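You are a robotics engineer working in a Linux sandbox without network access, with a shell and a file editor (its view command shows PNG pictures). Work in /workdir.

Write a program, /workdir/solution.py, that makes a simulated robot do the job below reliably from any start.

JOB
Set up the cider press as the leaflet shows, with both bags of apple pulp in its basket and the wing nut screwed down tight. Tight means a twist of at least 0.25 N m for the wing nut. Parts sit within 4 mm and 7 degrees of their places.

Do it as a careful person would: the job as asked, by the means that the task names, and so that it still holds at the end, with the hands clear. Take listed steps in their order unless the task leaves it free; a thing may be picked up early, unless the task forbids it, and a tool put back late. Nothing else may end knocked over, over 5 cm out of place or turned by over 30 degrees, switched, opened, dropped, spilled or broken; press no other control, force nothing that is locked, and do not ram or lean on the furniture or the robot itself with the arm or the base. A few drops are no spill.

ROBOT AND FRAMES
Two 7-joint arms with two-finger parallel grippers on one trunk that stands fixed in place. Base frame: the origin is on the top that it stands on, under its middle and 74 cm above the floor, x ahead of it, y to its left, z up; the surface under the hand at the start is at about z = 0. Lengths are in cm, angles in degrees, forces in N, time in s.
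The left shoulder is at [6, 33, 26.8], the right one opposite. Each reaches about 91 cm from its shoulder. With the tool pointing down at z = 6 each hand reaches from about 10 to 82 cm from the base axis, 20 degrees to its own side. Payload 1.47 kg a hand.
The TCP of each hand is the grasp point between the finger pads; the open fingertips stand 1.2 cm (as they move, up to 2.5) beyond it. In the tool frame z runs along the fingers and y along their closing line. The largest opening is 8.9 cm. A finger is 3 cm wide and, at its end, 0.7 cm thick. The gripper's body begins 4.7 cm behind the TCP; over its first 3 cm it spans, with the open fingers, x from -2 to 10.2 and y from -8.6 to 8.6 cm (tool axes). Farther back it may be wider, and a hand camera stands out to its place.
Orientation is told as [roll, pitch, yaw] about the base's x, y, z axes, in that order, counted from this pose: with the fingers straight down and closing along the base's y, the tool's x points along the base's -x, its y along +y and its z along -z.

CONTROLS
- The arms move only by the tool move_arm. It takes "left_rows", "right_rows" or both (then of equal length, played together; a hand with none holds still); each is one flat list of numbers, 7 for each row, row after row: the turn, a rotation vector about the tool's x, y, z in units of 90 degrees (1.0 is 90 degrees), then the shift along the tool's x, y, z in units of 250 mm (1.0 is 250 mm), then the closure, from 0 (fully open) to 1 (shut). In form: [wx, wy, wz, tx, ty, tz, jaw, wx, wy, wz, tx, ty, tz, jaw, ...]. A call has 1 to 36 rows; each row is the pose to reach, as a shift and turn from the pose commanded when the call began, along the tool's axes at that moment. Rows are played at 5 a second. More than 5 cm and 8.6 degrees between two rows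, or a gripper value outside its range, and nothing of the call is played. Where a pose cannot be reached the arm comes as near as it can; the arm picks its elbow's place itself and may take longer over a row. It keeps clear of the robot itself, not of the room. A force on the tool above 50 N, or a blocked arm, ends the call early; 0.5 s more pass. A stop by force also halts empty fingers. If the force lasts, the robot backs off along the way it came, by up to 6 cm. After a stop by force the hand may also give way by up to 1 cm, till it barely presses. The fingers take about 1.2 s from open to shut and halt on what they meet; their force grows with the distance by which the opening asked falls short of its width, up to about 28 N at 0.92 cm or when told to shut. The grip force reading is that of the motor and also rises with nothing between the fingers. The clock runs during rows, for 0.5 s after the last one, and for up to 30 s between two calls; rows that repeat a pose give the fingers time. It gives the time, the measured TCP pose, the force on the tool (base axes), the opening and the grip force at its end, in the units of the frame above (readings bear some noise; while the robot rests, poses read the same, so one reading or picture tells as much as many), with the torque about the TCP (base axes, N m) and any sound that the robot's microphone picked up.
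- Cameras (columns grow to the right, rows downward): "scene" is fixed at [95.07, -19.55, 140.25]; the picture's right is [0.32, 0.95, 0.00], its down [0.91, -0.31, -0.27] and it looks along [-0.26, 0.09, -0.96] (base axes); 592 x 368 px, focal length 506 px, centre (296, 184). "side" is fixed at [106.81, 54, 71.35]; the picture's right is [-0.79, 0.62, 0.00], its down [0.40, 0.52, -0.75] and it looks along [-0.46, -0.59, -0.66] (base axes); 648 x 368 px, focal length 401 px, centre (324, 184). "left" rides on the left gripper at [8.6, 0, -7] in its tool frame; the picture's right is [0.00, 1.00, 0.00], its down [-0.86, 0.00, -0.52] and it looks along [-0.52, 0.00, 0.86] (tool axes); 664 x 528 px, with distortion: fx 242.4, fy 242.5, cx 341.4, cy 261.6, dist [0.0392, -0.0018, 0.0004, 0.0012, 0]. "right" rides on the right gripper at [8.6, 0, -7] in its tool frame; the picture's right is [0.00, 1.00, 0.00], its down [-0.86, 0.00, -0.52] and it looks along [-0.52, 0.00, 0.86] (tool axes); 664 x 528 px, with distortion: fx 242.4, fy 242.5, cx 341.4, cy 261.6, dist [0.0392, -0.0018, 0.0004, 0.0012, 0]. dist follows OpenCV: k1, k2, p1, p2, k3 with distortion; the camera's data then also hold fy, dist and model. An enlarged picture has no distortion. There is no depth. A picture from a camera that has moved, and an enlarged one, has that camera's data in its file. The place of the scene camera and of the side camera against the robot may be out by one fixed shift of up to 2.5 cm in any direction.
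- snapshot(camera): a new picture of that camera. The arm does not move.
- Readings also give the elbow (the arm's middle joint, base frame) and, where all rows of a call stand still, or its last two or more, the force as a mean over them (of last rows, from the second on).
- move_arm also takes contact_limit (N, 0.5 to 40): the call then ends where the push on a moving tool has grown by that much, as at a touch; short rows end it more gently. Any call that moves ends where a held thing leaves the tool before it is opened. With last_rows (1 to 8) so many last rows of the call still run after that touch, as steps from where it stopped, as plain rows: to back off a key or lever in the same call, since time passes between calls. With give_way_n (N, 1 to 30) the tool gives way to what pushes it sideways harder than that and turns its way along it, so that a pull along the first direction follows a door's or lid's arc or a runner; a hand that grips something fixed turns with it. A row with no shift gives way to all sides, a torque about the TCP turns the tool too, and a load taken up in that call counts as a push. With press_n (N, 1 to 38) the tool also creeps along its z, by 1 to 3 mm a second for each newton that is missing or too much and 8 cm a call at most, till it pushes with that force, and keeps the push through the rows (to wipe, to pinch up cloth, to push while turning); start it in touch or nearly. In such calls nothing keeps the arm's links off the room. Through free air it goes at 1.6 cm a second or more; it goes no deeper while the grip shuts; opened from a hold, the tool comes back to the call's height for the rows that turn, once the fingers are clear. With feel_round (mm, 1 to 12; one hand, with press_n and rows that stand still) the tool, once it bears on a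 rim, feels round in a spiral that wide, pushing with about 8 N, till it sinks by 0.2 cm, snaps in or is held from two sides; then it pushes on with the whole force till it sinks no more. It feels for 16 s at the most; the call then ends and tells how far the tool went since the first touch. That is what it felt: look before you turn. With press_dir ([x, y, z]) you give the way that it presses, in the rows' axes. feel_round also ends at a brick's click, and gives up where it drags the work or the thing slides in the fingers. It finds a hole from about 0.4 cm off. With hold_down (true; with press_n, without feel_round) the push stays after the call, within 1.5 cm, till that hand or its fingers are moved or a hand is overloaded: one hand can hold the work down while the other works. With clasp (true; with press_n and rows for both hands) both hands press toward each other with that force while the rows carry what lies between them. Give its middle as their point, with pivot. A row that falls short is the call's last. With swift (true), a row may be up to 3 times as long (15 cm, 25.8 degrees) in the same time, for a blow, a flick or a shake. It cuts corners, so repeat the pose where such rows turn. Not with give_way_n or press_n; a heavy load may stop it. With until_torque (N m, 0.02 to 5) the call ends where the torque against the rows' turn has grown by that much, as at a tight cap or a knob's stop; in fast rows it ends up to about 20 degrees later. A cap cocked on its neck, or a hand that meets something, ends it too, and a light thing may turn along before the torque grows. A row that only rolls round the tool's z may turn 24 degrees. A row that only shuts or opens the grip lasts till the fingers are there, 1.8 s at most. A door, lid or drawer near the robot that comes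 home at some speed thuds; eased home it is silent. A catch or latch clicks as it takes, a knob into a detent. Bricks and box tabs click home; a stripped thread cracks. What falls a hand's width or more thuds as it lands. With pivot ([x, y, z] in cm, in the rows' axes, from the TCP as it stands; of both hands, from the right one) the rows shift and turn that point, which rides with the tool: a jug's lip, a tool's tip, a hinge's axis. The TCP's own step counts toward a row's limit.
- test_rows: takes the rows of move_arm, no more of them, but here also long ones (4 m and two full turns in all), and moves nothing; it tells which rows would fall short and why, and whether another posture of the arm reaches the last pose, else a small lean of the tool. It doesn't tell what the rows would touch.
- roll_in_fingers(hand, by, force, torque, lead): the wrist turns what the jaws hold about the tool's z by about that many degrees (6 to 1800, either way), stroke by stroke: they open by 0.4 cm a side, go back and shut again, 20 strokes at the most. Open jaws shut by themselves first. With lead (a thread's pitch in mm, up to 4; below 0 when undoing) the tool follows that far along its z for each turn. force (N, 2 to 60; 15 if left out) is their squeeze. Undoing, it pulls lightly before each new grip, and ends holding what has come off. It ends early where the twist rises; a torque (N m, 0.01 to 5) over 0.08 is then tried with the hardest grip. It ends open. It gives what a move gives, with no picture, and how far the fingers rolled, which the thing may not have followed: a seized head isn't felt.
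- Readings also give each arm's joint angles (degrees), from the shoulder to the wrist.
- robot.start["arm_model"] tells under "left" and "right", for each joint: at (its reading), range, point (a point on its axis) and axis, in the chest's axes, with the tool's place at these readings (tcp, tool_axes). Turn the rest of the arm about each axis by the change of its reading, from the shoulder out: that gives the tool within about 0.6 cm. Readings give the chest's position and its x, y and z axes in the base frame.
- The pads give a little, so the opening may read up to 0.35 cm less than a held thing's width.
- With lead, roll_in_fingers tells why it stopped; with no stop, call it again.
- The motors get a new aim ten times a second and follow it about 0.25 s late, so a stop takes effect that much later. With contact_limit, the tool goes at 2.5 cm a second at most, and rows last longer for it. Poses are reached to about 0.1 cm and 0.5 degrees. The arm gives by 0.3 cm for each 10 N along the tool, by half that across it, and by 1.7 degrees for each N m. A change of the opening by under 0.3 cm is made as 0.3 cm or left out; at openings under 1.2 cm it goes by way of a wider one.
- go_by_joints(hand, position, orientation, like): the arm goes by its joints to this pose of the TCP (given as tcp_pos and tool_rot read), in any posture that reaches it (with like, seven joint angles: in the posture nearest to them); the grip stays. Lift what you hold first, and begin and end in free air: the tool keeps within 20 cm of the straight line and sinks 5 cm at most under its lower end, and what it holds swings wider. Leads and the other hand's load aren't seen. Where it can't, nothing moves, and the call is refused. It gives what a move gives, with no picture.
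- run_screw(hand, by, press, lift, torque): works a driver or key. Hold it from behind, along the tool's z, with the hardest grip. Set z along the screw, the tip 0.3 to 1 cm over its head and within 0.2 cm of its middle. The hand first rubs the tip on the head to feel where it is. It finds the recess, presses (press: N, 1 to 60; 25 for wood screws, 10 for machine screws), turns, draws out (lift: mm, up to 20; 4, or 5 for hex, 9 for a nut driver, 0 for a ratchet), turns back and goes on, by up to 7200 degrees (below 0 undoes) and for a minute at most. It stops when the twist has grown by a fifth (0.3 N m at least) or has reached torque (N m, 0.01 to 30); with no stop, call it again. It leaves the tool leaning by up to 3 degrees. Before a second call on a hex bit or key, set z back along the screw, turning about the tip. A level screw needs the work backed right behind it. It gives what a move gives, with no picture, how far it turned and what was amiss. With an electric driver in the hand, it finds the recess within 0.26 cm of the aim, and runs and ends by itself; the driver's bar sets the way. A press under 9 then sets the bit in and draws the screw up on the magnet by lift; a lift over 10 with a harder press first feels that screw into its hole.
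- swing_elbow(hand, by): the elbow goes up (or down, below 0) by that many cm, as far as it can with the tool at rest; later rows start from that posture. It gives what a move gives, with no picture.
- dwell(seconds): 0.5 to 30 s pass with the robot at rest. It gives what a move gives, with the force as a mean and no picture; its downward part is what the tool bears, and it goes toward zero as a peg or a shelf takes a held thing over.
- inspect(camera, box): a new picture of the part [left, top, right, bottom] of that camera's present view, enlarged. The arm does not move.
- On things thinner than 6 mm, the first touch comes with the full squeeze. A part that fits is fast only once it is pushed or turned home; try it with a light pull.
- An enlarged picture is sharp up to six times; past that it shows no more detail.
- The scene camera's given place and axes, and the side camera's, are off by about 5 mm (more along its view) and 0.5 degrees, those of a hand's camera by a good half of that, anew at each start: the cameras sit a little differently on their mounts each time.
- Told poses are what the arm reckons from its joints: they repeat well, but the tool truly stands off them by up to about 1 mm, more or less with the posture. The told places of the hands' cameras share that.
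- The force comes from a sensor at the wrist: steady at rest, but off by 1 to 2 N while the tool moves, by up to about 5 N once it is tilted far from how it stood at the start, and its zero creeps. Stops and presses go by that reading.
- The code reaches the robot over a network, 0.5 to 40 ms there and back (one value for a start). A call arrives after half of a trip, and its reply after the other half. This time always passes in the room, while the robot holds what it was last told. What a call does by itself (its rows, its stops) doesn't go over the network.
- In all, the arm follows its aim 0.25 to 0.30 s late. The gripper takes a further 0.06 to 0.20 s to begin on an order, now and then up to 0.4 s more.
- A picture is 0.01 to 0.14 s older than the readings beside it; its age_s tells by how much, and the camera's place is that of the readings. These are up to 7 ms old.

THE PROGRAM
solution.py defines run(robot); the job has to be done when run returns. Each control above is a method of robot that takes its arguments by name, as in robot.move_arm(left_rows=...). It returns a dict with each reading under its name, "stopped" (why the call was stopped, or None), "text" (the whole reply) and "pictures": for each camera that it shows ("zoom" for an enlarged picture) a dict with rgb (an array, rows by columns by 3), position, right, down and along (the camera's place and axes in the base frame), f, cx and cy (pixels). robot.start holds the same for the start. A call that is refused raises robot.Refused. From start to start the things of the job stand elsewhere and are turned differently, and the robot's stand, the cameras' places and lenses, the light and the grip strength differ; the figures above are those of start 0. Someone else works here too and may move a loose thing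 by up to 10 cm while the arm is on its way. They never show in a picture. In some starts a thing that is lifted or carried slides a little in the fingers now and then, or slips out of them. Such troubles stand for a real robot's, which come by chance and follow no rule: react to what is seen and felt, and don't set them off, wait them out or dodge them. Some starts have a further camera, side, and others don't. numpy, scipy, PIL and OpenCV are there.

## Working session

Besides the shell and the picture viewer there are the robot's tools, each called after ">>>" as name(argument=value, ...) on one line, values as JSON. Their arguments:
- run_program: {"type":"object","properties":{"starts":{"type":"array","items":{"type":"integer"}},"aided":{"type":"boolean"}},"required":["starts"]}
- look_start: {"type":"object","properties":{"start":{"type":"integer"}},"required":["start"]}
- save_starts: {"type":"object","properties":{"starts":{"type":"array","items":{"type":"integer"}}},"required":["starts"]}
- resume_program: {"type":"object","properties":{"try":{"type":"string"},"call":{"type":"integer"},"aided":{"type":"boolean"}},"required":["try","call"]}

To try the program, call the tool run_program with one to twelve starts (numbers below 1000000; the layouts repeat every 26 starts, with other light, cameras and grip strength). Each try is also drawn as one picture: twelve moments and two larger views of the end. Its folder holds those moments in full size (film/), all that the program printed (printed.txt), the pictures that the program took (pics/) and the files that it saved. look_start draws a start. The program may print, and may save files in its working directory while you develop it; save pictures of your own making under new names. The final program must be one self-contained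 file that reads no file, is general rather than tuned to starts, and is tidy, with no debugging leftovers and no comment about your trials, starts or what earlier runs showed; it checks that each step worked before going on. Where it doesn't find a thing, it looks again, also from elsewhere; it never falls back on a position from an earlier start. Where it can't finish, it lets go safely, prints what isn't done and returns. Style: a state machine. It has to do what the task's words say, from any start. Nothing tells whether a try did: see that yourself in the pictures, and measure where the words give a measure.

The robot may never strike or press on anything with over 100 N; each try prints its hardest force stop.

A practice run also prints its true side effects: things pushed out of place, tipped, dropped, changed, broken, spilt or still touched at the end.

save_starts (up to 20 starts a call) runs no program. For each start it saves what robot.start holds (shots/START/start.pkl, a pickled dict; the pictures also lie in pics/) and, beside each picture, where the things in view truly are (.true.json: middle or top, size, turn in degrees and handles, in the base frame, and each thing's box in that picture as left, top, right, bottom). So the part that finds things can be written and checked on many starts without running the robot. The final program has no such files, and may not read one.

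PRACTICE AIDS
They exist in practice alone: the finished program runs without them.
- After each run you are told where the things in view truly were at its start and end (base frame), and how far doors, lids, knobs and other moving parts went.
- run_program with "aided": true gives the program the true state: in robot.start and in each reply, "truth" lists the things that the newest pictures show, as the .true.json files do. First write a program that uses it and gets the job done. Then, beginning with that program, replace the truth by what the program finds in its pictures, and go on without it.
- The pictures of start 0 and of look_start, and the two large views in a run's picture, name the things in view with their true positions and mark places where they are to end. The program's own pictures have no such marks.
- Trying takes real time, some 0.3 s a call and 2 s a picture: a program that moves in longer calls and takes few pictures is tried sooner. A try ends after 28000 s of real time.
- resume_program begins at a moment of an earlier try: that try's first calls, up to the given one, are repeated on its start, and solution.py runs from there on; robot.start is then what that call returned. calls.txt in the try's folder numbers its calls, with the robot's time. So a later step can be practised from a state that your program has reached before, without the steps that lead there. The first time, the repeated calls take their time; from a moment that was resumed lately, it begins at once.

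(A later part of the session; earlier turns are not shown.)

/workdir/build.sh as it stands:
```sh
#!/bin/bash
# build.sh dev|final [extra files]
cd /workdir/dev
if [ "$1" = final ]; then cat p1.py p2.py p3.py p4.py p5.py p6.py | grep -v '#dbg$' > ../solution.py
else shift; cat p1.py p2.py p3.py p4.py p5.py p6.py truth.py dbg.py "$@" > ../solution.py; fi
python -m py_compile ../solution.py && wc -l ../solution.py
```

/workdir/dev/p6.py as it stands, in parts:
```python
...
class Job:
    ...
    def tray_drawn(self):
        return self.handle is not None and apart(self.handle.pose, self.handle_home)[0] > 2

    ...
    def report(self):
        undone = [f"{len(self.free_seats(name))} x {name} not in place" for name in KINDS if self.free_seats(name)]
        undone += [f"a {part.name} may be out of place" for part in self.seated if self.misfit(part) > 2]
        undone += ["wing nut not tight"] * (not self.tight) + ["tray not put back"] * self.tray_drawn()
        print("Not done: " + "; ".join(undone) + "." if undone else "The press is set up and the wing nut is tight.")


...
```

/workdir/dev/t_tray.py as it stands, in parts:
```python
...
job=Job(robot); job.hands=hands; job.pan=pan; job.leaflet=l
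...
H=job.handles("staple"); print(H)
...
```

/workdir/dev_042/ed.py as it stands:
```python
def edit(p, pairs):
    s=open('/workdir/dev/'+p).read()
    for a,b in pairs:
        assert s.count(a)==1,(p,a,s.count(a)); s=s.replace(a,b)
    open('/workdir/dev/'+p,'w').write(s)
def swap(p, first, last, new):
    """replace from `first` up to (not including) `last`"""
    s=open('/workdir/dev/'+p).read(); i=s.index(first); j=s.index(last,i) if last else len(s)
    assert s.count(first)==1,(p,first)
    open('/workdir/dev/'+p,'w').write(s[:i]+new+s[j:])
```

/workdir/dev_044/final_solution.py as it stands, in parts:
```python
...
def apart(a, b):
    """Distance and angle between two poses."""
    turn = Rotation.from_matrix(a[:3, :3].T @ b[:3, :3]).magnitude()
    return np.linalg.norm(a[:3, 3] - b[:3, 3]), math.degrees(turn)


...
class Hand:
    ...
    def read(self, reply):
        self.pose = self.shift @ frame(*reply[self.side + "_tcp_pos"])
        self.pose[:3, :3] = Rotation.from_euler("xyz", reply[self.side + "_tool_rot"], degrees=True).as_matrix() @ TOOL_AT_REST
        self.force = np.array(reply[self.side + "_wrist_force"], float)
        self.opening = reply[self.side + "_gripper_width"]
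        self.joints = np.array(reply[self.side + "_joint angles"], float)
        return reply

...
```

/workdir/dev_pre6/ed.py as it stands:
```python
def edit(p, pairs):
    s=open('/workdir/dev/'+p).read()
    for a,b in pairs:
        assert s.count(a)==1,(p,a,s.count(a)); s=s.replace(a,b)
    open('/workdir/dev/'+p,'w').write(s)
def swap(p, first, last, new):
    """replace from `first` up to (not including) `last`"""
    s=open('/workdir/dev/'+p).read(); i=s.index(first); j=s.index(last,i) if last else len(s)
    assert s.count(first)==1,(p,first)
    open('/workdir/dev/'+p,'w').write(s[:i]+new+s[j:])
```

View /workdir/runs/047_start50/film.png

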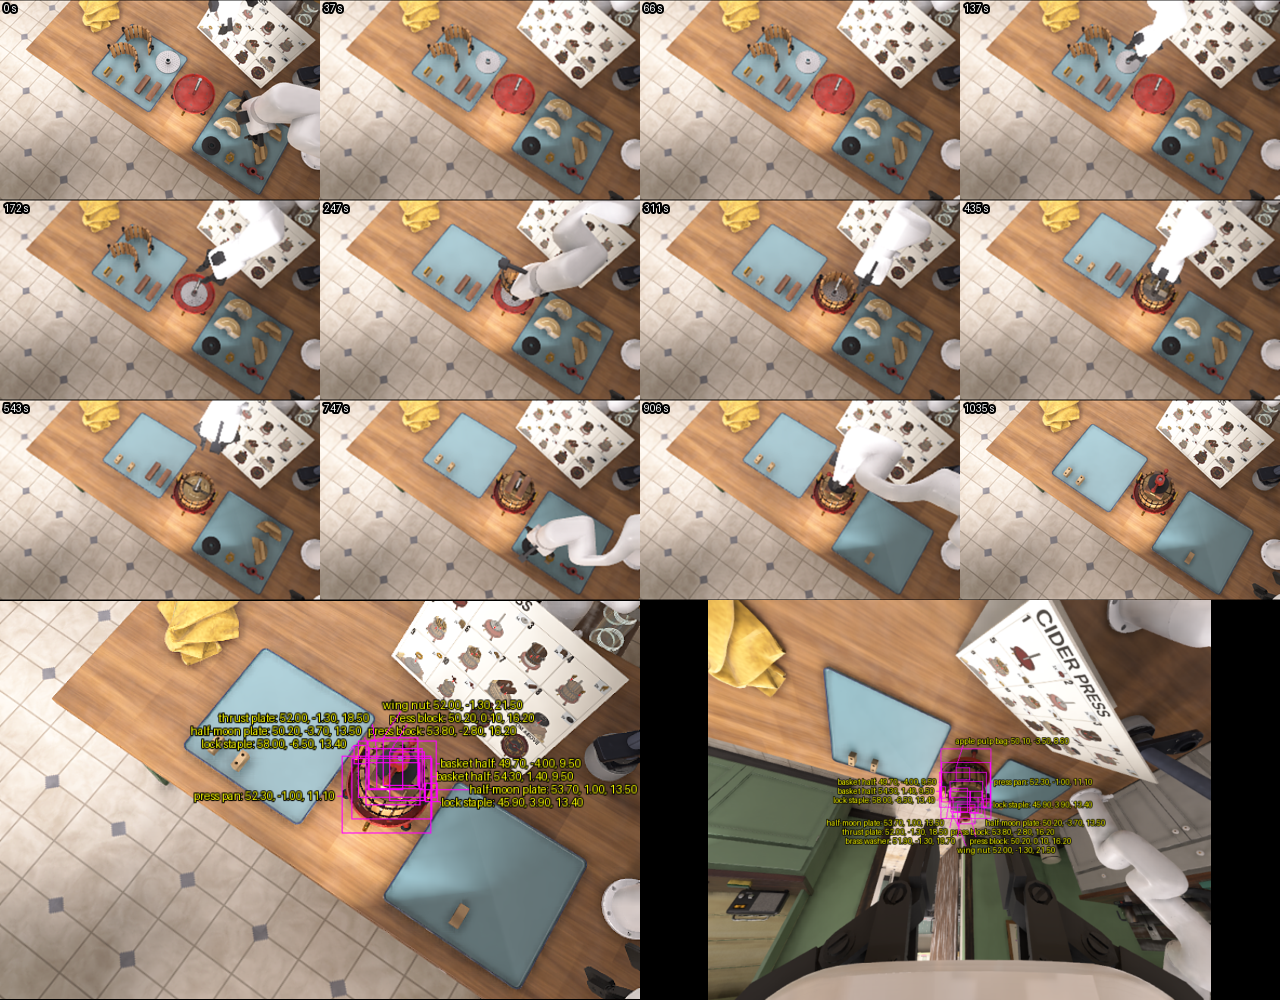

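```bash
cd /workdir && python - <<'E'
exec(open('dev/ed.py').read())
edit('p6.py',[("return self.handle is not None and apart(self.handle.pose, self.handle_home)[0] > 2","return self.handle is not None and float(apart(self.handle.pose, self.handle_home)[0]) > 2")])
E
grep -n -E '(\]|"|\)) \* (\(|[a-z_.]+\()' dev/p[1-6].py | grep -E '\[[^]]*\] \*|" \*' | cut -c1-200; grep -n -A4 "def fallen\|def apart\|def close_to\|def lean_of" dev/p*.py; cat dev/t_tray.py | head -50
```

```text
dev/p2.py:94:        sizes = np.repeat(lengths / counts, counts)[:, None] * np.ones(3)
dev/p3.py:76:    return np.eye(3) + np.sin(angle)[:, None, None] * k + (1 - np.cos(angle))[:, None, None] * (k @ k)
dev/p3.py:270:        links = np.concatenate([points[:, [a]] + np.linspace(first, 1, 12)[:, None] * (points[:, [b]] - points[:, [a]])
dev/p3.py:378:        pixels = slopes * (1 + self.lens["dist"][0] * (slopes ** 2).sum(1, keepdims=True)) * self.lens["f"]
dev/p4.py:79:        weight = np.where(outline, 1.0, 0.5 * crease) * size[:, 0] * np.linalg.norm(np.cross(direction, sight), axis=1)
dev/p6.py:115:        sought = Thing(part.name + " with holder" * bool(part.holder), part.pose)
dev/p6.py:174:            view.screens += [hand.screen()] * (eye is not hand)
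dev/p6.py:190:        return max(gap / allow[0], apart(part.pose, place)[1] / allow[1] * (part.shape.symmetry < ANY_TURN))
dev/p6.py:430:            fallen += [part] * part.fallen()
dev/p6.py:681:        undone += ["wing nut not tight"] * (not self.tight) + ["tray not put back"] * self.tray_drawn()
dev/p1.py:79:def lean_of(pose):
dev/p1.py-80-    return math.degrees(math.acos(np.clip(pose[2, 2], -1, 1)))
dev/p1.py-81-
dev/p1.py-82-
dev/p1.py-83-def upright(pose):
--
dev/p1.py:87:def apart(a, b):
dev/p1.py-88-    """Distance and angle between two poses."""
dev/p1.py-89-    turn = Rotation.from_matrix(a[:3, :3].T @ b[:3, :3]).magnitude()
dev/p1.py-90-    return np.linalg.norm(a[:3, 3] - b[:3, 3]), math.degrees(turn)
dev/p1.py-91-
--
dev/p1.py:93:def close_to(a, b, gap, turn):
dev/p1.py-94-    return bool(np.all(np.less(apart(a, b), (gap, turn))))
dev/p1.py-95-
dev/p1.py-96-
dev/p1.py-97-def between(a, b, share):
--
dev/p2.py:272:    def fallen(self):
dev/p2.py-273-        return lean_of(self.pose) > FALLEN
dev/p2.py-274-
dev/p2.py-275-    def middle(self):
dev/p2.py-276-        return (self.corners().min(0) + self.corners().max(0)) / 2
exec(open('/workdir/dev/t_far.py').read().split('if __name__')[0])
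exec(open('/workdir/dev/p6.py').read())
job=Job(robot); job.hands=hands; job.pan=pan; job.leaflet=l
near=[t for t in ts if t.name=="staple" and t is not part][0]
job.holders=[t for t in ts if t.name.endswith("holder")]
for t in ts:
    if t.name in("staple","washer"): t.holder=min(job.holders,key=lambda k:apart(k.pose,t.pose)[0])
job.loose=[t for t in ts if t.name in KINDS and t.name not in("drain plate","basket half") and t is not near]
H=job.handles("staple"); print(H)
home=H[0].pose; ways=(home@turns_of(4))[:,:3,0]; ways=np.delete(ways,np.argmax(ways@(pan.pose-home)[:3,3]),0); way=ways[np.argmax(ways@(h.chain.shoulder-home[:3,3]))]; print(way,[t.name for t in job.on_tray(H[0])])
R=job.relief(); costs,poses=map(np.array,zip(*HOLDER_GRIPS[H[0].name])); poses=home@poses; motion=frame(*8*way[:2])
h.pose=h.rest
P=h.easiest(poses,costs/2+R.crowding(poses,HOLDER_OPENING)+h.strain(motion@poses,R),R); print(tool_angles(P),(inverse(home)@P)[:3,3],why(h,P),R.crowding(P[None],HOLDER_OPENING))
```

```bash
cd /workdir && python - <<'E'
exec(open('dev/ed.py').read())
edit('p6.py',[("float(apart(self.handle.pose, self.handle_home)[0]) > 2","apart(self.handle.pose, self.handle_home)[0] > 2"),
('''        undone += ["wing nut not tight"] * (not self.tight) + ["tray not put back"] * self.tray_drawn()
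''','''        if not self.tight:
            undone.append("wing nut not tight")
        if self.tray_drawn():
            undone.append("tray not put back")
''')])
E
cat > dev/t_report.py <<'E'
exec(open('/workdir/dev/t_tray.py').read())
job.report(); job.handle=H[0]; job.handle_home=H[0].pose; job.report(); H[0].pose=motion@H[0].pose; job.report(); job.tight=True; job.report()
E
python dev/t_report.py 2>&1 | tail -6 | cut -c1-420; ./build.sh final && python dev/names.py; ls runs | grep -E "start(5|31)$"; ls shots | tr '\n' ' '
```

```text
  File "/workdir/dev/t_report.py", line 1, in <module>
    exec(open('/workdir/dev/t_tray.py').read())
    ~~~~^^^^^^^^^^^^^^^^^^^^^^^^^^^^^^^^^^^^^^^
  File "<string>", line 1, in <module>
  File "<string>", line 3, in <module>
IndexError: list index out of range
2002 ../solution.py
undefined: []
unused: []
longest line 154
043_start31
0 1 10 11 12 19 2 24 3 4 5 6 7 8 9 
```

View /workdir/runs/043_start31/film.png

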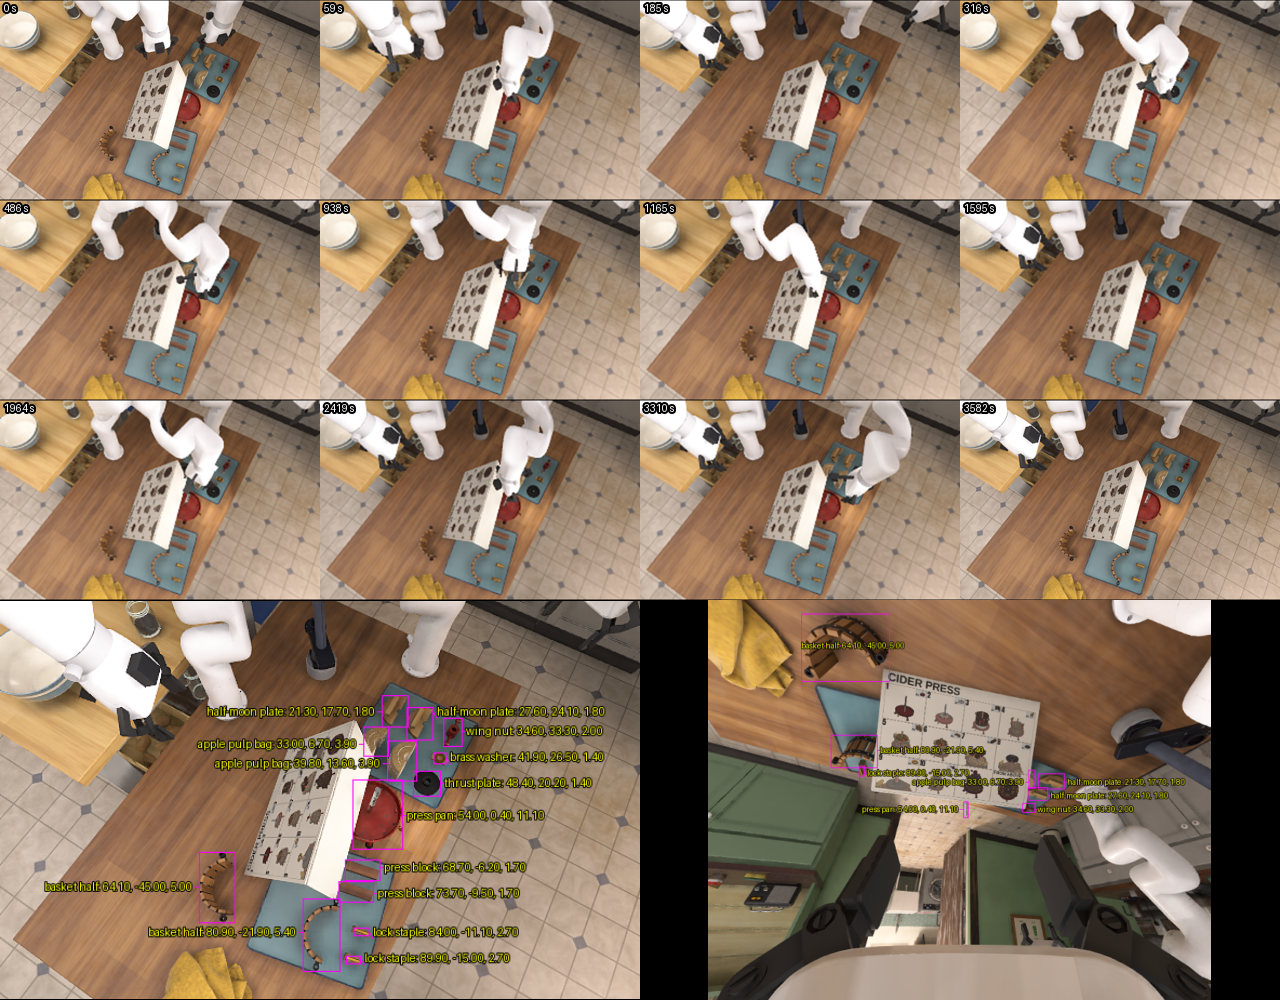

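```bash
cd /workdir && head -5 dev/t_far.py | cut -c1-200; python dev/t_report.py 24 2>&1 | tail -7 | cut -c1-420
```

```text
exec(open('/workdir/dev/lib.py').read())
import types
i=int(sys.argv[1])
s,ts=start_truth(i); ts=with_holders(ts); robot=types.SimpleNamespace(start=s); hands=[Hand(robot,"left"),Hand(robot,"right")]
pan=[t for t in ts if t.name=="pan"][0]
       [  0.  ,   0.  ,   0.  ,   1.  ]]), holder=None, plan=None)]
[-0.71 -0.71  0.  ] ['staple', 'block', 'block', 'staple holder', 'staple holder']
[ 45. -40.   0.] [-2.36  0.    4.08] err 0.0 q [ 10.  57.   0.  72.  55.  27. -80.] head [5.6, 22.7, 16.2] strain 4.8 [1.]
Not done: 1 x drain plate not in place; 2 x basket half not in place; 2 x staple not in place; 2 x bag not in place; 2 x half-moon plate not in place; 2 x block not in place; 1 x thrust plate not in place; 1 x washer not in place; 1 x wing nut not in place; wing nut not tight.
Not done: 1 x drain plate not in place; 2 x basket half not in place; 2 x staple not in place; 2 x bag not in place; 2 x half-moon plate not in place; 2 x block not in place; 1 x thrust plate not in place; 1 x washer not in place; 1 x wing nut not in place; wing nut not tight.
Not done: 1 x drain plate not in place; 2 x basket half not in place; 2 x staple not in place; 2 x bag not in place; 2 x half-moon plate not in place; 2 x block not in place; 1 x thrust plate not in place; 1 x washer not in place; 1 x wing nut not in place; wing nut not tight; tray not put back.
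Not done: 1 x drain plate not in place; 2 x basket half not in place; 2 x staple not in place; 2 x bag not in place; 2 x half-moon plate not in place; 2 x block not in place; 1 x thrust plate not in place; 1 x washer not in place; 1 x wing nut not in place; tray not put back.
```

```bash
cd /workdir && ./build.sh final && python dev/names.py && grep -n -E "dbg|truth|open\(|pickle|say\(|note\(|peek\(|trace\(|sabotage" solution.py; mkdir -p dev_047 && cp dev/p[1-6].py dev_047/ && cp solution.py dev_047/final_solution.py && md5sum solution.py; sed -n 1,30p solution.py
```

```text
2002 ../solution.py
undefined: []
unused: []
longest line 154
8689e2e5e037a22263962d8a1ef3c02c  solution.py
"""Set up the cider press as its leaflet shows, then screw the wing nut down.

Lengths are in cm and angles in degrees. A pose is a 4 x 4 matrix in the robot's base frame.
The press frame stands on the table under the spindle, with x toward the spout.
"""
import itertools
import math
from collections import defaultdict
from contextlib import suppress
from dataclasses import dataclass, replace
from functools import cached_property, lru_cache

import cv2
import numpy as np
from scipy.spatial import ConvexHull
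from scipy.spatial.transform import Rotation

TRAY_FLOOR = 0.4
SPINDLE_TOP = 22.3
TALLEST_PART = 10.4
FULL_OPENING = 8.88
ANY_TURN = 24
FALLEN = 20     # the lean from which a part counts as fallen over
PLUMB_TILT = -15
TABLE = [(x, y) for x in (22, 46, 70, 94) for y in (-60, -36, -12, 12, 36, 60)]
TOOL_AT_REST = np.diag([-1.0, 1.0, -1.0])


class Trouble(Exception):
    """A step did not go as planned."""
```

>>> run_program(starts=[518,520,521,522,523,524,526,529,531,533], aided=false)

```text
start 518: the program ran to its end; ended at 1096 s after 568 calls; force stops 0; side effects: none; picture: runs/048_start518/film.png
truly, at the start (base frame, cm): press pan middle [52.3, -1.0, 11.1], turned 140.0 degrees; drain plate middle [59.7, -19.9, 1.6], turned 135.0 degrees; basket half middle [70.1, -31.7, 5.4], turned 135.0 degrees; lock staple middle [87.8, -19.4, 2.7], turned 135.0 degrees; apple pulp bag middle [33.6, 8.2, 3.9], turned 135.0 degrees; half-moon plate middle [22.0, 19.1, 1.8], turned 135.0 degrees; press block middle [73.2, -10.7, 1.7], turned 135.0 degrees; basket half middle [77.5, -24.3, 5.4], turned 135.0 degrees; lock staple middle [82.9, -14.4, 2.7], turned 135.0 degrees; apple pulp bag middle [40.3, 14.9, 3.9], turned 135.0 degrees; half-moon plate middle [29.1, 27.2, 1.8], turned 81.0 degrees; press block middle [68.9, -6.4, 1.7], turned 135.0 degrees; thrust plate middle [49.0, 21.4, 1.4], turned 135.0 degrees; brass washer middle [42.6, 27.8, 1.4], turned 135.0 degrees; wing nut middle [35.4, 34.6, 2.0], turned 135.0 degrees; press leaflet middle [23.2, -22.5, 13.3], turned 121.0 degrees
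truly, at the end (base frame, cm): press pan middle [52.3, -1.0, 11.1], turned 140.0 degrees; drain plate middle [52.1, -1.3, 5.7], turned 143.0 degrees; basket half middle [54.4, 1.4, 9.5], turned -40.0 degrees; lock staple middle [58.2, -6.5, 13.4], turned 141.0 degrees; apple pulp bag middle [49.9, -3.7, 8.6], turned 139.0 degrees; half-moon plate middle [50.0, -3.7, 13.5], turned 140.0 degrees; press block middle [53.8, -2.7, 16.2], turned -41.0 degrees; basket half middle [49.8, -4.0, 9.5], turned 139.0 degrees; lock staple middle [46.0, 3.8, 13.4], turned 140.0 degrees; apple pulp bag middle [53.9, 0.7, 8.6], turned -43.0 degrees; half-moon plate middle [53.9, 0.8, 13.5], turned -41.0 degrees; press block middle [50.3, 0.2, 16.2], turned -40.0 degrees; thrust plate middle [52.0, -1.3, 18.5], turned 155.0 degrees; brass washer middle [52.1, -1.3, 19.7], turned 140.0 degrees; wing nut middle [52.0, -1.3, 21.5], turned 45.0 degrees
Setback in 'grasp': the right arm was stopped: stopped in row 4 (right hand): the held thing left the tool; the commanded pose is now the measured one.
Setback in 'grasp': the right arm was stopped: stopped in row 4 (right hand): the held thing left the tool; the commanded pose is now the measured one.
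The press is set up and the wing nut is tight.

start 520: the program ran to its end; ended at 946 s after 502 calls; force stops 0; side effects: none; picture: runs/048_start520/film.png
truly, at the start (base frame, cm): press pan middle [53.6, -3.4, 11.1], turned 91.0 degrees; drain plate middle [43.9, -22.6, 1.6], turned 85.0 degrees; basket half middle [41.7, -38.2, 5.4], turned 85.0 degrees; lock staple middle [62.5, -43.7, 2.7], turned 85.0 degrees; apple pulp bag middle [44.6, 17.0, 3.9], turned 90.0 degrees; half-moon plate middle [44.1, 33.0, 1.8], turned 90.0 degrees; press block middle [59.7, -26.9, 1.7], turned 85.0 degrees; basket half middle [52.2, -39.0, 5.4], turned 85.0 degrees; lock staple middle [63.1, -36.7, 2.7], turned 85.0 degrees; apple pulp bag middle [54.1, 17.0, 3.9], turned 90.0 degrees; half-moon plate middle [57.2, 31.8, 1.8], turned -79.0 degrees; press block middle [60.1, -20.9, 1.7], turned 85.0 degrees; thrust plate middle [63.8, 14.4, 1.4], turned 8.0 degrees; brass washer middle [64.8, 24.5, 1.4], turned 90.0 degrees; wing nut middle [64.5, 34.5, 2.0], turned 90.0 degrees; press leaflet middle [19.5, 3.8, 13.3], turned 92.0 degrees
truly, at the end (base frame, cm): press pan middle [53.6, -3.4, 11.1], turned 91.0 degrees; drain plate middle [53.3, -3.3, 5.7], turned 83.0 degrees; basket half middle [49.6, -3.5, 9.5], turned 91.0 degrees; lock staple middle [53.3, -11.3, 13.4], turned 92.0 degrees; apple pulp bag middle [56.1, -3.4, 8.6], turned -88.0 degrees; half-moon plate middle [50.2, -3.4, 13.5], turned 91.0 degrees; press block middle [53.1, -1.1, 16.2], turned 91.0 degrees; basket half middle [56.6, -3.2, 9.5], turned -88.0 degrees; lock staple middle [52.9, 4.6, 13.4], turned 92.0 degrees; apple pulp bag middle [50.2, -3.3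, 8.6], turned 88.0 degrees; half-moon plate middle [56.1, -3.3, 13.5], turned -88.0 degrees; press block middle [53.2, -5.8, 16.2], turned 91.0 degrees; thrust plate middle [53.1, -3.4, 18.5], turned 10.0 degrees; brass washer middle [53.2, -3.4, 19.7], turned 92.0 degrees; wing nut middle [53.1, -3.4, 21.5], turned -3.0 degrees
Setback in 'verify': the left arm cannot get over the place.
The press is set up and the wing nut is tight.

start 521: the program ran to its end; ended at 950 s after 504 calls; force stops 0; side effects: none; picture: runs/048_start521/film.png
truly, at the start (base frame, cm): press pan middle [52.0, 6.6, 11.1], turned 94.0 degrees; drain plate middle [41.2, -12.8, 1.6], turned 88.0 degrees; basket half middle [39.7, -28.4, 5.4], turned 88.0 degrees; lock staple middle [60.8, -33.0, 2.7], turned 88.0 degrees; apple pulp bag middle [36.0, 31.7, 3.5], turned -99.0 degrees; half-moon plate middle [44.1, 43.0, 1.8], turned 90.0 degrees; press block middle [57.1, -16.3, 1.7], turned 88.0 degrees; basket half middle [50.2, -28.8, 5.4], turned 88.0 degrees; lock staple middle [61.0, -26.0, 2.7], turned 88.0 degrees; apple pulp bag middle [48.1, 23.3, 3.9], turned 145.0 degrees; half-moon plate middle [54.8, 40.5, 1.8], turned -5.0 degrees; press block middle [57.3, -10.3, 1.7], turned 88.0 degrees; thrust plate middle [64.8, 25.5, 1.4], turned 90.0 degrees; brass washer middle [64.8, 34.5, 1.4], turned 90.0 degrees; wing nut middle [64.5, 44.5, 2.0], turned 90.0 degrees; press leaflet middle [21.2, -6.0, 13.3], turned 91.0 degrees
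truly, at the end (base frame, cm): press pan middle [52.0, 6.6, 11.1], turned 94.0 degrees; drain plate middle [51.5, 6.5, 5.7], turned 129.0 degrees; basket half middle [48.0, 6.3, 9.5], turned 94.0 degrees; lock staple middle [51.0, 14.4, 13.4], turned 94.0 degrees; apple pulp bag middle [54.5, 6.5, 8.6], turned -88.0 degrees; half-moon plate middle [48.5, 6.2, 13.5], turned 95.0 degrees; press block middle [51.6, 4.3, 16.2], turned 94.0 degrees; basket half middle [55.0, 6.7, 9.5], turned -86.0 degrees; lock staple middle [52.0, -1.4, 13.4], turned 94.0 degrees; apple pulp bag middle [48.4, 6.4, 8.6], turned 95.0 degrees; half-moon plate middle [54.4, 6.8, 13.5], turned -87.0 degrees; press block middle [51.3, 8.9, 16.2], turned 94.0 degrees; thrust plate middle [51.5, 6.6, 18.5], turned 94.0 degrees; brass washer middle [51.5, 6.5, 19.7], turned 108.0 degrees; wing nut middle [51.5, 6.6, 21.5], turned -2.0 degrees
The press is set up and the wing nut is tight.

start 522: the program ran to its end; ended at 936 s after 503 calls; force stops 0; side effects: none; picture: runs/048_start522/film.png
truly, at the start (base frame, cm): press pan middle [52.5, 12.3, 11.1], turned 91.0 degrees; drain plate middle [46.6, -6.7, 1.6], turned 173.0 degrees; basket half middle [45.4, -23.4, 5.4], turned 92.0 degrees; lock staple middle [66.7, -26.4, 2.7], turned 92.0 degrees; apple pulp bag middle [45.1, 31.6, 3.9], turned 92.0 degrees; half-moon plate middle [44.1, 47.6, 1.8], turned 92.0 degrees; press block middle [61.9, -10.0, 1.7], turned 92.0 degrees; basket half middle [55.9, -23.0, 5.4], turned 92.0 degrees; lock staple middle [66.5, -19.4, 2.7], turned 92.0 degrees; apple pulp bag middle [54.6, 31.9, 3.9], turned 92.0 degrees; half-moon plate middle [53.1, 47.8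, 1.8], turned 92.0 degrees; press block middle [61.7, -4.0, 1.7], turned 92.0 degrees; thrust plate middle [65.3, 30.7, 1.4], turned 92.0 degrees; brass washer middle [65.1, 39.7, 1.4], turned 92.0 degrees; wing nut middle [64.5, 49.7, 2.0], turned 92.0 degrees; yellow t-shirt middle [39.0, -50.2, 2.2], its own corners (two of the hem, then the upper outer ends) [[36.6, -45.2, 0.3], [39.6, -50.6, 0.2], [32.8, -53.4, 0.1], [50.5, -45.8, 0.2]], the middle of its top edge [42.5, -54.7, 0.2], 22% lying open
truly, at the end (base frame, cm): press pan middle [52.5, 12.3, 11.1], turned 91.0 degrees; drain plate middle [52.0, 12.3, 5.7], turned 173.0 degrees; basket half middle [48.5, 12.2, 9.5], turned 91.0 degrees; lock staple middle [52.2, 4.2, 13.4], turned 90.0 degrees; apple pulp bag middle [54.9, 12.2, 8.6], turned -89.0 degrees; half-moon plate middle [49.1, 12.2, 13.5], turned 91.0 degrees; press block middle [52.0, 14.7, 16.2], turned 92.0 degrees; basket half middle [55.7, 12.2, 9.5], turned -89.0 degrees; lock staple middle [52.0, 20.2, 13.4], turned 90.0 degrees; apple pulp bag middle [49.0, 12.4, 8.6], turned 91.0 degrees; half-moon plate middle [55.0, 12.5, 13.5], turned -89.0 degrees; press block middle [52.1, 9.9, 16.2], turned 91.0 degrees; thrust plate middle [52.1, 12.3, 18.5], turned 93.0 degrees; brass washer middle [52.1, 12.3, 19.7], turned 91.0 degrees; wing nut middle [52.1, 12.3, 21.5], turned -4.0 degrees
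The press is set up and the wing nut is tight.

start 523: the program ran to its end; ended at 1079 s after 587 calls; force stops 0; side effects: none; picture: runs/048_start523/film.png
truly, at the start (base frame, cm): press pan middle [47.5, -3.8, 11.1], turned 87.0 degrees; drain plate middle [46.5, -23.2, 1.6], turned 91.0 degrees; basket half middle [45.8, -38.9, 5.4], turned 91.0 degrees; lock staple middle [67.0, -42.4, 2.7], turned 91.0 degrees; apple pulp bag middle [28.7, 26.6, 3.5], turned 82.0 degrees; half-moon plate middle [44.1, 33.0, 1.8], turned 90.0 degrees; press block middle [62.6, -26.0, 1.7], turned 91.0 degrees; basket half middle [56.3, -38.7, 5.4], turned 91.0 degrees; lock staple middle [66.9, -35.4, 2.7], turned 91.0 degrees; apple pulp bag middle [54.1, 17.0, 3.9], turned 90.0 degrees; half-moon plate middle [53.1, 33.0, 1.8], turned 90.0 degrees; press block middle [62.5, -20.0, 1.7], turned 91.0 degrees; thrust plate middle [64.8, 15.5, 1.4], turned 90.0 degrees; brass washer middle [64.8, 24.5, 1.4], turned 90.0 degrees; wing nut middle [64.5, 34.5, 2.0], turned 90.0 degrees; press leaflet middle [19.2, -2.4, 13.3], turned 92.0 degrees
truly, at the end (base frame, cm): press pan middle [47.5, -3.8, 11.1], turned 87.0 degrees; drain plate middle [47.1, -3.9, 5.7], turned 110.0 degrees; basket half middle [43.7, -3.6, 9.5], turned 87.0 degrees; lock staple middle [46.7, -11.7, 13.4], turned 87.0 degrees; apple pulp bag middle [50.0, -3.9, 8.6], turned -94.0 degrees; half-moon plate middle [44.0, -3.5, 13.5], turned 87.0 degrees; press block middle [47.0, -6.1, 16.2], turned 87.0 degrees; basket half middle [50.7, -3.9, 9.5], turned -93.0 degrees; lock staple middle [47.6, 4.2, 13.4], turned 90.0 degrees; apple pulp bag middle [44.1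, -3.6, 8.6], turned 89.0 degrees; half-moon plate middle [50.0, -3.9, 13.5], turned -93.0 degrees; press block middle [47.3, -1.4, 16.2], turned 87.0 degrees; thrust plate middle [47.1, -3.7, 18.5], turned 87.0 degrees; brass washer middle [47.1, -3.7, 19.7], turned -21.0 degrees; wing nut middle [47.1, -3.8, 21.5], turned -4.0 degrees
Setback in 'carry': the left arm was stopped: stopped in row 9 (left hand): the held thing left the tool; the commanded pose is now the measured one.
Setback in 'carry': the left arm was stopped: stopped in row 10 (left hand): the held thing left the tool; the commanded pose is now the measured one.
The press is set up and the wing nut is tight.

start 524: the program ran to its end; ended at 367 s after 208 calls; force stops 0; side effects: none; picture: runs/048_start524/film.png
truly, at the start (base frame, cm): press pan middle [54.4, 17.0, 11.1], turned 90.0 degrees; drain plate middle [40.4, -4.4, 1.6], turned 94.0 degrees; basket half middle [40.7, -20.1, 5.4], turned 94.0 degrees; lock staple middle [62.1, -22.3, 2.7], turned 94.0 degrees; apple pulp bag middle [44.5, 34.4, 3.9], turned 126.0 degrees; half-moon plate middle [44.1, 53.0, 1.8], turned 90.0 degrees; press block middle [56.6, -6.1, 1.7], turned 94.0 degrees; basket half middle [51.1, -19.3, 5.4], turned 94.0 degrees; lock staple middle [61.5, -15.3, 2.7], turned 94.0 degrees; apple pulp bag middle [54.1, 37.0, 3.9], turned 90.0 degrees; half-moon plate middle [51.7, 50.0, 1.8], turned -86.0 degrees; press block middle [56.1, -0.1, 1.7], turned 94.0 degrees; thrust plate middle [64.8, 35.5, 1.4], turned 90.0 degrees; brass washer middle [64.8, 44.5, 1.4], turned 90.0 degrees; wing nut middle [64.5, 54.5, 2.0], turned 90.0 degrees; press leaflet middle [18.2, 5.4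, 13.3], turned 85.0 degrees
truly, at the end (base frame, cm): press pan middle [54.4, 17.0, 11.1], turned 90.0 degrees; drain plate middle [53.8, 17.1, 5.7], turned 157.0 degrees; basket half middle [50.4, 17.1, 9.5], turned 89.0 degrees; lock staple middle [53.8, 9.1, 13.4], turned 89.0 degrees; apple pulp bag middle [44.5, 34.4, 3.9], turned 126.0 degrees; half-moon plate middle [44.1, 53.0, 1.8], turned 90.0 degrees; press block middle [56.6, -6.1, 1.7], turned 94.0 degrees; basket half middle [57.4, 17.0, 9.5], turned -91.0 degrees; lock staple middle [61.4, -17.8, 2.2], turned -58.0 degrees; apple pulp bag middle [54.1, 37.0, 3.9], turned 90.0 degrees; half-moon plate middle [51.7, 50.0, 1.8], turned -86.0 degrees; press block middle [56.1, -0.1, 1.7], turned 94.0 degrees; thrust plate middle [64.8, 35.5, 1.4], turned 90.0 degrees; brass washer middle [64.8, 44.5, 1.4], turned 90.0 degrees; wing nut middle [64.5, 54.5, 2.0], turned 90.0 degrees
Setback in 'carry': the right arm was stopped: stopped in row 5 (right hand): the held thing left the tool; the commanded pose is now the measured one.
There is no staple that can be taken to its place.
Not done: 1 x staple not in place; 2 x bag not in place; 2 x half-moon plate not in place; 2 x block not in place; 1 x thrust plate not in place; 1 x washer not in place; 1 x wing nut not in place; wing nut not tight.

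start 526: the program ran to its end; ended at 960 s after 511 calls; force stops 0; side effects: none; picture: runs/048_start526/film.png
truly, at the start (base frame, cm): press pan middle [52.7, -2.5, 11.1], turned 86.0 degrees; drain plate middle [44.9, -22.9, 1.6], turned 87.0 degrees; basket half middle [39.4, -38.9, 5.4], turned -23.0 degrees; lock staple middle [64.0, -43.5, 2.7], turned 87.0 degrees; apple pulp bag middle [44.6, 17.0, 3.9], turned 90.0 degrees; half-moon plate middle [44.1, 33.0, 1.8], turned 90.0 degrees; press block middle [60.7, -26.8, 1.7], turned 87.0 degrees; basket half middle [53.5, -39.1, 5.4], turned 87.0 degrees; lock staple middle [64.4, -36.5, 2.7], turned 87.0 degrees; apple pulp bag middle [54.1, 17.0, 3.9], turned 90.0 degrees; half-moon plate middle [54.8, 34.8, 1.8], turned 34.0 degrees; press block middle [61.0, -20.8, 1.7], turned 87.0 degrees; thrust plate middle [64.8, 15.5, 1.4], turned 90.0 degrees; brass washer middle [64.8, 24.5, 1.4], turned 90.0 degrees; wing nut middle [64.5, 34.5, 2.0], turned 90.0 degrees; press leaflet middle [21.2, 1.1, 13.3], turned 84.0 degrees
truly, at the end (base frame, cm): press pan middle [52.7, -2.5, 11.1], turned 86.0 degrees; drain plate middle [52.3, -2.5, 5.7], turned 71.0 degrees; basket half middle [55.7, -2.7, 9.5], turned -94.0 degrees; lock staple middle [51.5, -10.4, 13.4], turned 87.0 degrees; apple pulp bag middle [55.2, -2.7, 8.6], turned -93.0 degrees; half-moon plate middle [49.2, -2.3, 13.5], turned 86.0 degrees; press block middle [52.4, -0.1, 16.2], turned 86.0 degrees; basket half middle [48.6, -2.2, 9.5], turned 86.0 degrees; lock staple middle [52.7, 5.4, 13.4], turned 86.0 degrees; apple pulp bag middle [49.3, -2.2, 8.6], turned 87.0 degrees; half-moon plate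 middle [55.2, -2.6, 13.5], turned -94.0 degrees; press block middle [52.0, -4.9, 16.2], turned 86.0 degrees; thrust plate middle [52.3, -2.4, 18.5], turned 87.0 degrees; brass washer middle [52.3, -2.5, 19.7], turned 87.0 degrees; wing nut middle [52.2, -2.5, 21.5], turned 1.0 degrees
The press is set up and the wing nut is tight.

start 529: the program ran to its end; ended at 1157 s after 610 calls; force stops 0; side effects: none; picture: runs/048_start529/film.png
truly, at the start (base frame, cm): press pan middle [52.4, -14.2, 11.1], turned 90.0 degrees; drain plate middle [45.9, -33.0, 1.6], turned 88.0 degrees; basket half middle [38.3, -54.9, 5.5], turned -27.0 degrees; lock staple middle [65.5, -53.1, 2.7], turned 88.0 degrees; apple pulp bag middle [43.0, 6.3, 3.9], turned 89.0 degrees; half-moon plate middle [42.6, 22.3, 1.8], turned 89.0 degrees; press block middle [61.8, -36.5, 1.7], turned 88.0 degrees; basket half middle [54.9, -49.0, 5.4], turned 88.0 degrees; lock staple middle [65.7, -46.1, 2.7], turned 88.0 degrees; apple pulp bag middle [52.5, 6.2, 3.9], turned 89.0 degrees; half-moon plate middle [51.6, 22.2, 1.8], turned 89.0 degrees; press block middle [62.0, -30.5, 1.7], turned 88.0 degrees; thrust plate middle [63.2, 4.6, 1.4], turned 89.0 degrees; brass washer middle [63.3, 13.6, 1.4], turned 89.0 degrees; wing nut middle [63.1, 23.6, 2.0], turned 89.0 degrees; pulp tray middle [53.5, 14.7, 0.6], turned 89.0 degrees
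truly, at the end (base frame, cm): press pan middle [52.4, -14.2, 11.1], turned 90.0 degrees; drain plate middle [51.8, -14.1, 5.7], turned 99.0 degrees; basket half middle [55.5, -14.2, 9.5], turned -90.0 degrees; lock staple middle [51.9, -22.2, 13.4], turned 90.0 degrees; apple pulp bag middle [54.8, -14.3, 8.6], turned -90.0 degrees; half-moon plate middle [54.9, -14.3, 13.5], turned -90.0 degrees; press block middle [51.9, -16.6, 16.2], turned 89.0 degrees; basket half middle [48.3, -14.2, 9.5], turned 90.0 degrees; lock staple middle [52.0, -6.3, 13.4], turned 90.0 degrees; apple pulp bag middle [48.8, -14.1, 8.6], turned 91.0 degrees; half-moon plate middle [49.0, -14.2, 13.5], turned 89.0 degrees; press block middle [51.9, -11.8, 16.2], turned 89.0 degrees; thrust plate middle [51.9, -14.3, 18.5], turned 89.0 degrees; brass washer middle [51.9, -14.3, 19.7], turned 90.0 degrees; wing nut middle [51.9, -14.2, 21.5], turned 57.0 degrees
Setback in 'grasp': the drain plate is not where it was.
The press is set up and the wing nut is tight.

start 531: the program ran to its end; ended at 1029 s after 590 calls; force stops 0; side effects: none; picture: runs/048_start531/film.png
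truly, at the start (base frame, cm): press pan middle [46.3, -0.4, 11.1], turned 135.0 degrees; drain plate middle [55.9, -21.2, 1.6], turned 128.0 degrees; basket half middle [64.7, -34.3, 5.4], turned 128.0 degrees; lock staple middle [83.8, -24.4, 2.7], turned 128.0 degrees; apple pulp bag middle [26.6, 8.2, 3.9], turned 135.0 degrees; half-moon plate middle [14.9, 19.1, 1.8], turned 135.0 degrees; press block middle [70.5, -13.9, 1.7], turned 128.0 degrees; basket half middle [73.0, -27.9, 5.4], turned 128.0 degrees; lock staple middle [79.6, -18.8, 2.7], turned 128.0 degrees; apple pulp bag middle [33.3, 14.9, 3.9], turned 135.0 degrees; half-moon plate middle [21.2, 25.5, 1.8], turned 135.0 degrees; press block middle [66.8, -9.1, 1.7], turned 128.0 degrees; thrust plate middle [43.7, 20.1, 1.4], turned 100.0 degrees; brass washer middle [35.6, 27.8, 1.4], turned 135.0 degrees; wing nut middle [28.3, 34.7, 2.0], turned 135.0 degrees; press leaflet middle [19.8, -23.5, 13.3], turned 133.0 degrees
truly, at the end (base frame, cm): press pan middle [46.3, -0.4, 11.1], turned 135.0 degrees; drain plate middle [45.9, -0.8, 5.7], turned 111.0 degrees; basket half middle [43.5, -3.1, 9.5], turned 134.0 degrees; lock staple middle [51.6, -6.3, 13.4], turned 135.0 degrees; apple pulp bag middle [43.7, -2.8, 8.6], turned 132.0 degrees; half-moon plate middle [48.0, 1.5, 13.5], turned -45.0 degrees; press block middle [47.7, -2.4, 16.2], turned 135.0 degrees; basket half middle [48.6, 1.9, 9.5], turned -45.0 degrees; lock staple middle [40.3, 5.0, 13.4], turned 135.0 degrees; apple pulp bag middle [48.0, 1.2, 8.6], turned -45.0 degrees; half-moon plate middle [43.9, -2.7, 13.5], turned 135.0 degrees; press block middle [44.4, 1.0, 16.2], turned 135.0 degrees; thrust plate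 middle [46.0, -0.7, 18.5], turned 119.0 degrees; brass washer middle [45.9, -0.8, 19.7], turned 150.0 degrees; wing nut middle [46.0, -0.7, 21.5], turned 42.0 degrees
Setback in 'grasp': the drain plate is not where it was.
The press is set up and the wing nut is tight.

start 533: the program ran to its end; ended at 976 s after 527 calls; force stops 0; side effects: none; picture: runs/048_start533/film.png
truly, at the start (base frame, cm): press pan middle [54.4, 6.4, 11.1], turned 91.0 degrees; drain plate middle [39.1, -15.7, 1.6], turned 90.0 degrees; basket half middle [38.1, -31.3, 5.4], turned 90.0 degrees; lock staple middle [59.3, -35.2, 2.7], turned 90.0 degrees; apple pulp bag middle [35.3, 22.5, 3.5], turned 103.0 degrees; half-moon plate middle [44.1, 43.0, 1.8], turned 90.0 degrees; press block middle [55.1, -18.7, 1.7], turned 90.0 degrees; basket half middle [48.6, -31.4, 5.4], turned 90.0 degrees; lock staple middle [59.3, -28.2, 2.7], turned 90.0 degrees; apple pulp bag middle [54.1, 27.0, 3.9], turned 90.0 degrees; half-moon plate middle [53.1, 43.0, 1.8], turned 90.0 degrees; press block middle [55.1, -12.7, 1.7], turned 90.0 degrees; thrust plate middle [64.8, 25.5, 1.4], turned 90.0 degrees; brass washer middle [64.8, 34.5, 1.4], turned 90.0 degrees; wing nut middle [64.5, 44.5, 2.0], turned 90.0 degrees; basket tray middle [48.1, -25.2, 1.5], turned 90.0 degrees
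truly, at the end (base frame, cm): press pan middle [54.4, 6.4, 11.1], turned 91.0 degrees; drain plate middle [53.9, 6.5, 5.7], turned 140.0 degrees; basket half middle [57.4, 6.3, 9.5], turned -90.0 degrees; lock staple middle [54.0, -1.7, 13.4], turned 91.0 degrees; apple pulp bag middle [56.9, 6.4, 8.6], turned -89.0 degrees; half-moon plate middle [50.8, 6.1, 13.5], turned 92.0 degrees; press block middle [53.9, 8.7, 16.2], turned 92.0 degrees; basket half middle [50.4, 6.3, 9.5], turned 91.0 degrees; lock staple middle [53.9, 14.3, 13.4], turned 92.0 degrees; apple pulp bag middle [50.8, 6.4, 8.6], turned 92.0 degrees; half-moon plate middle [57.0, 6.3, 13.5], turned -88.0 degrees; press block middle [54.0, 4.0, 16.2], turned 92.0 degrees; thrust plate middle [53.9, 6.4, 18.5], turned 92.0 degrees; brass washer middle [54.0, 6.4, 19.7], turned 92.0 degrees; wing nut middle [53.9, 6.4, 21.5], turned 5.0 degrees
The press is set up and the wing nut is tight.
```

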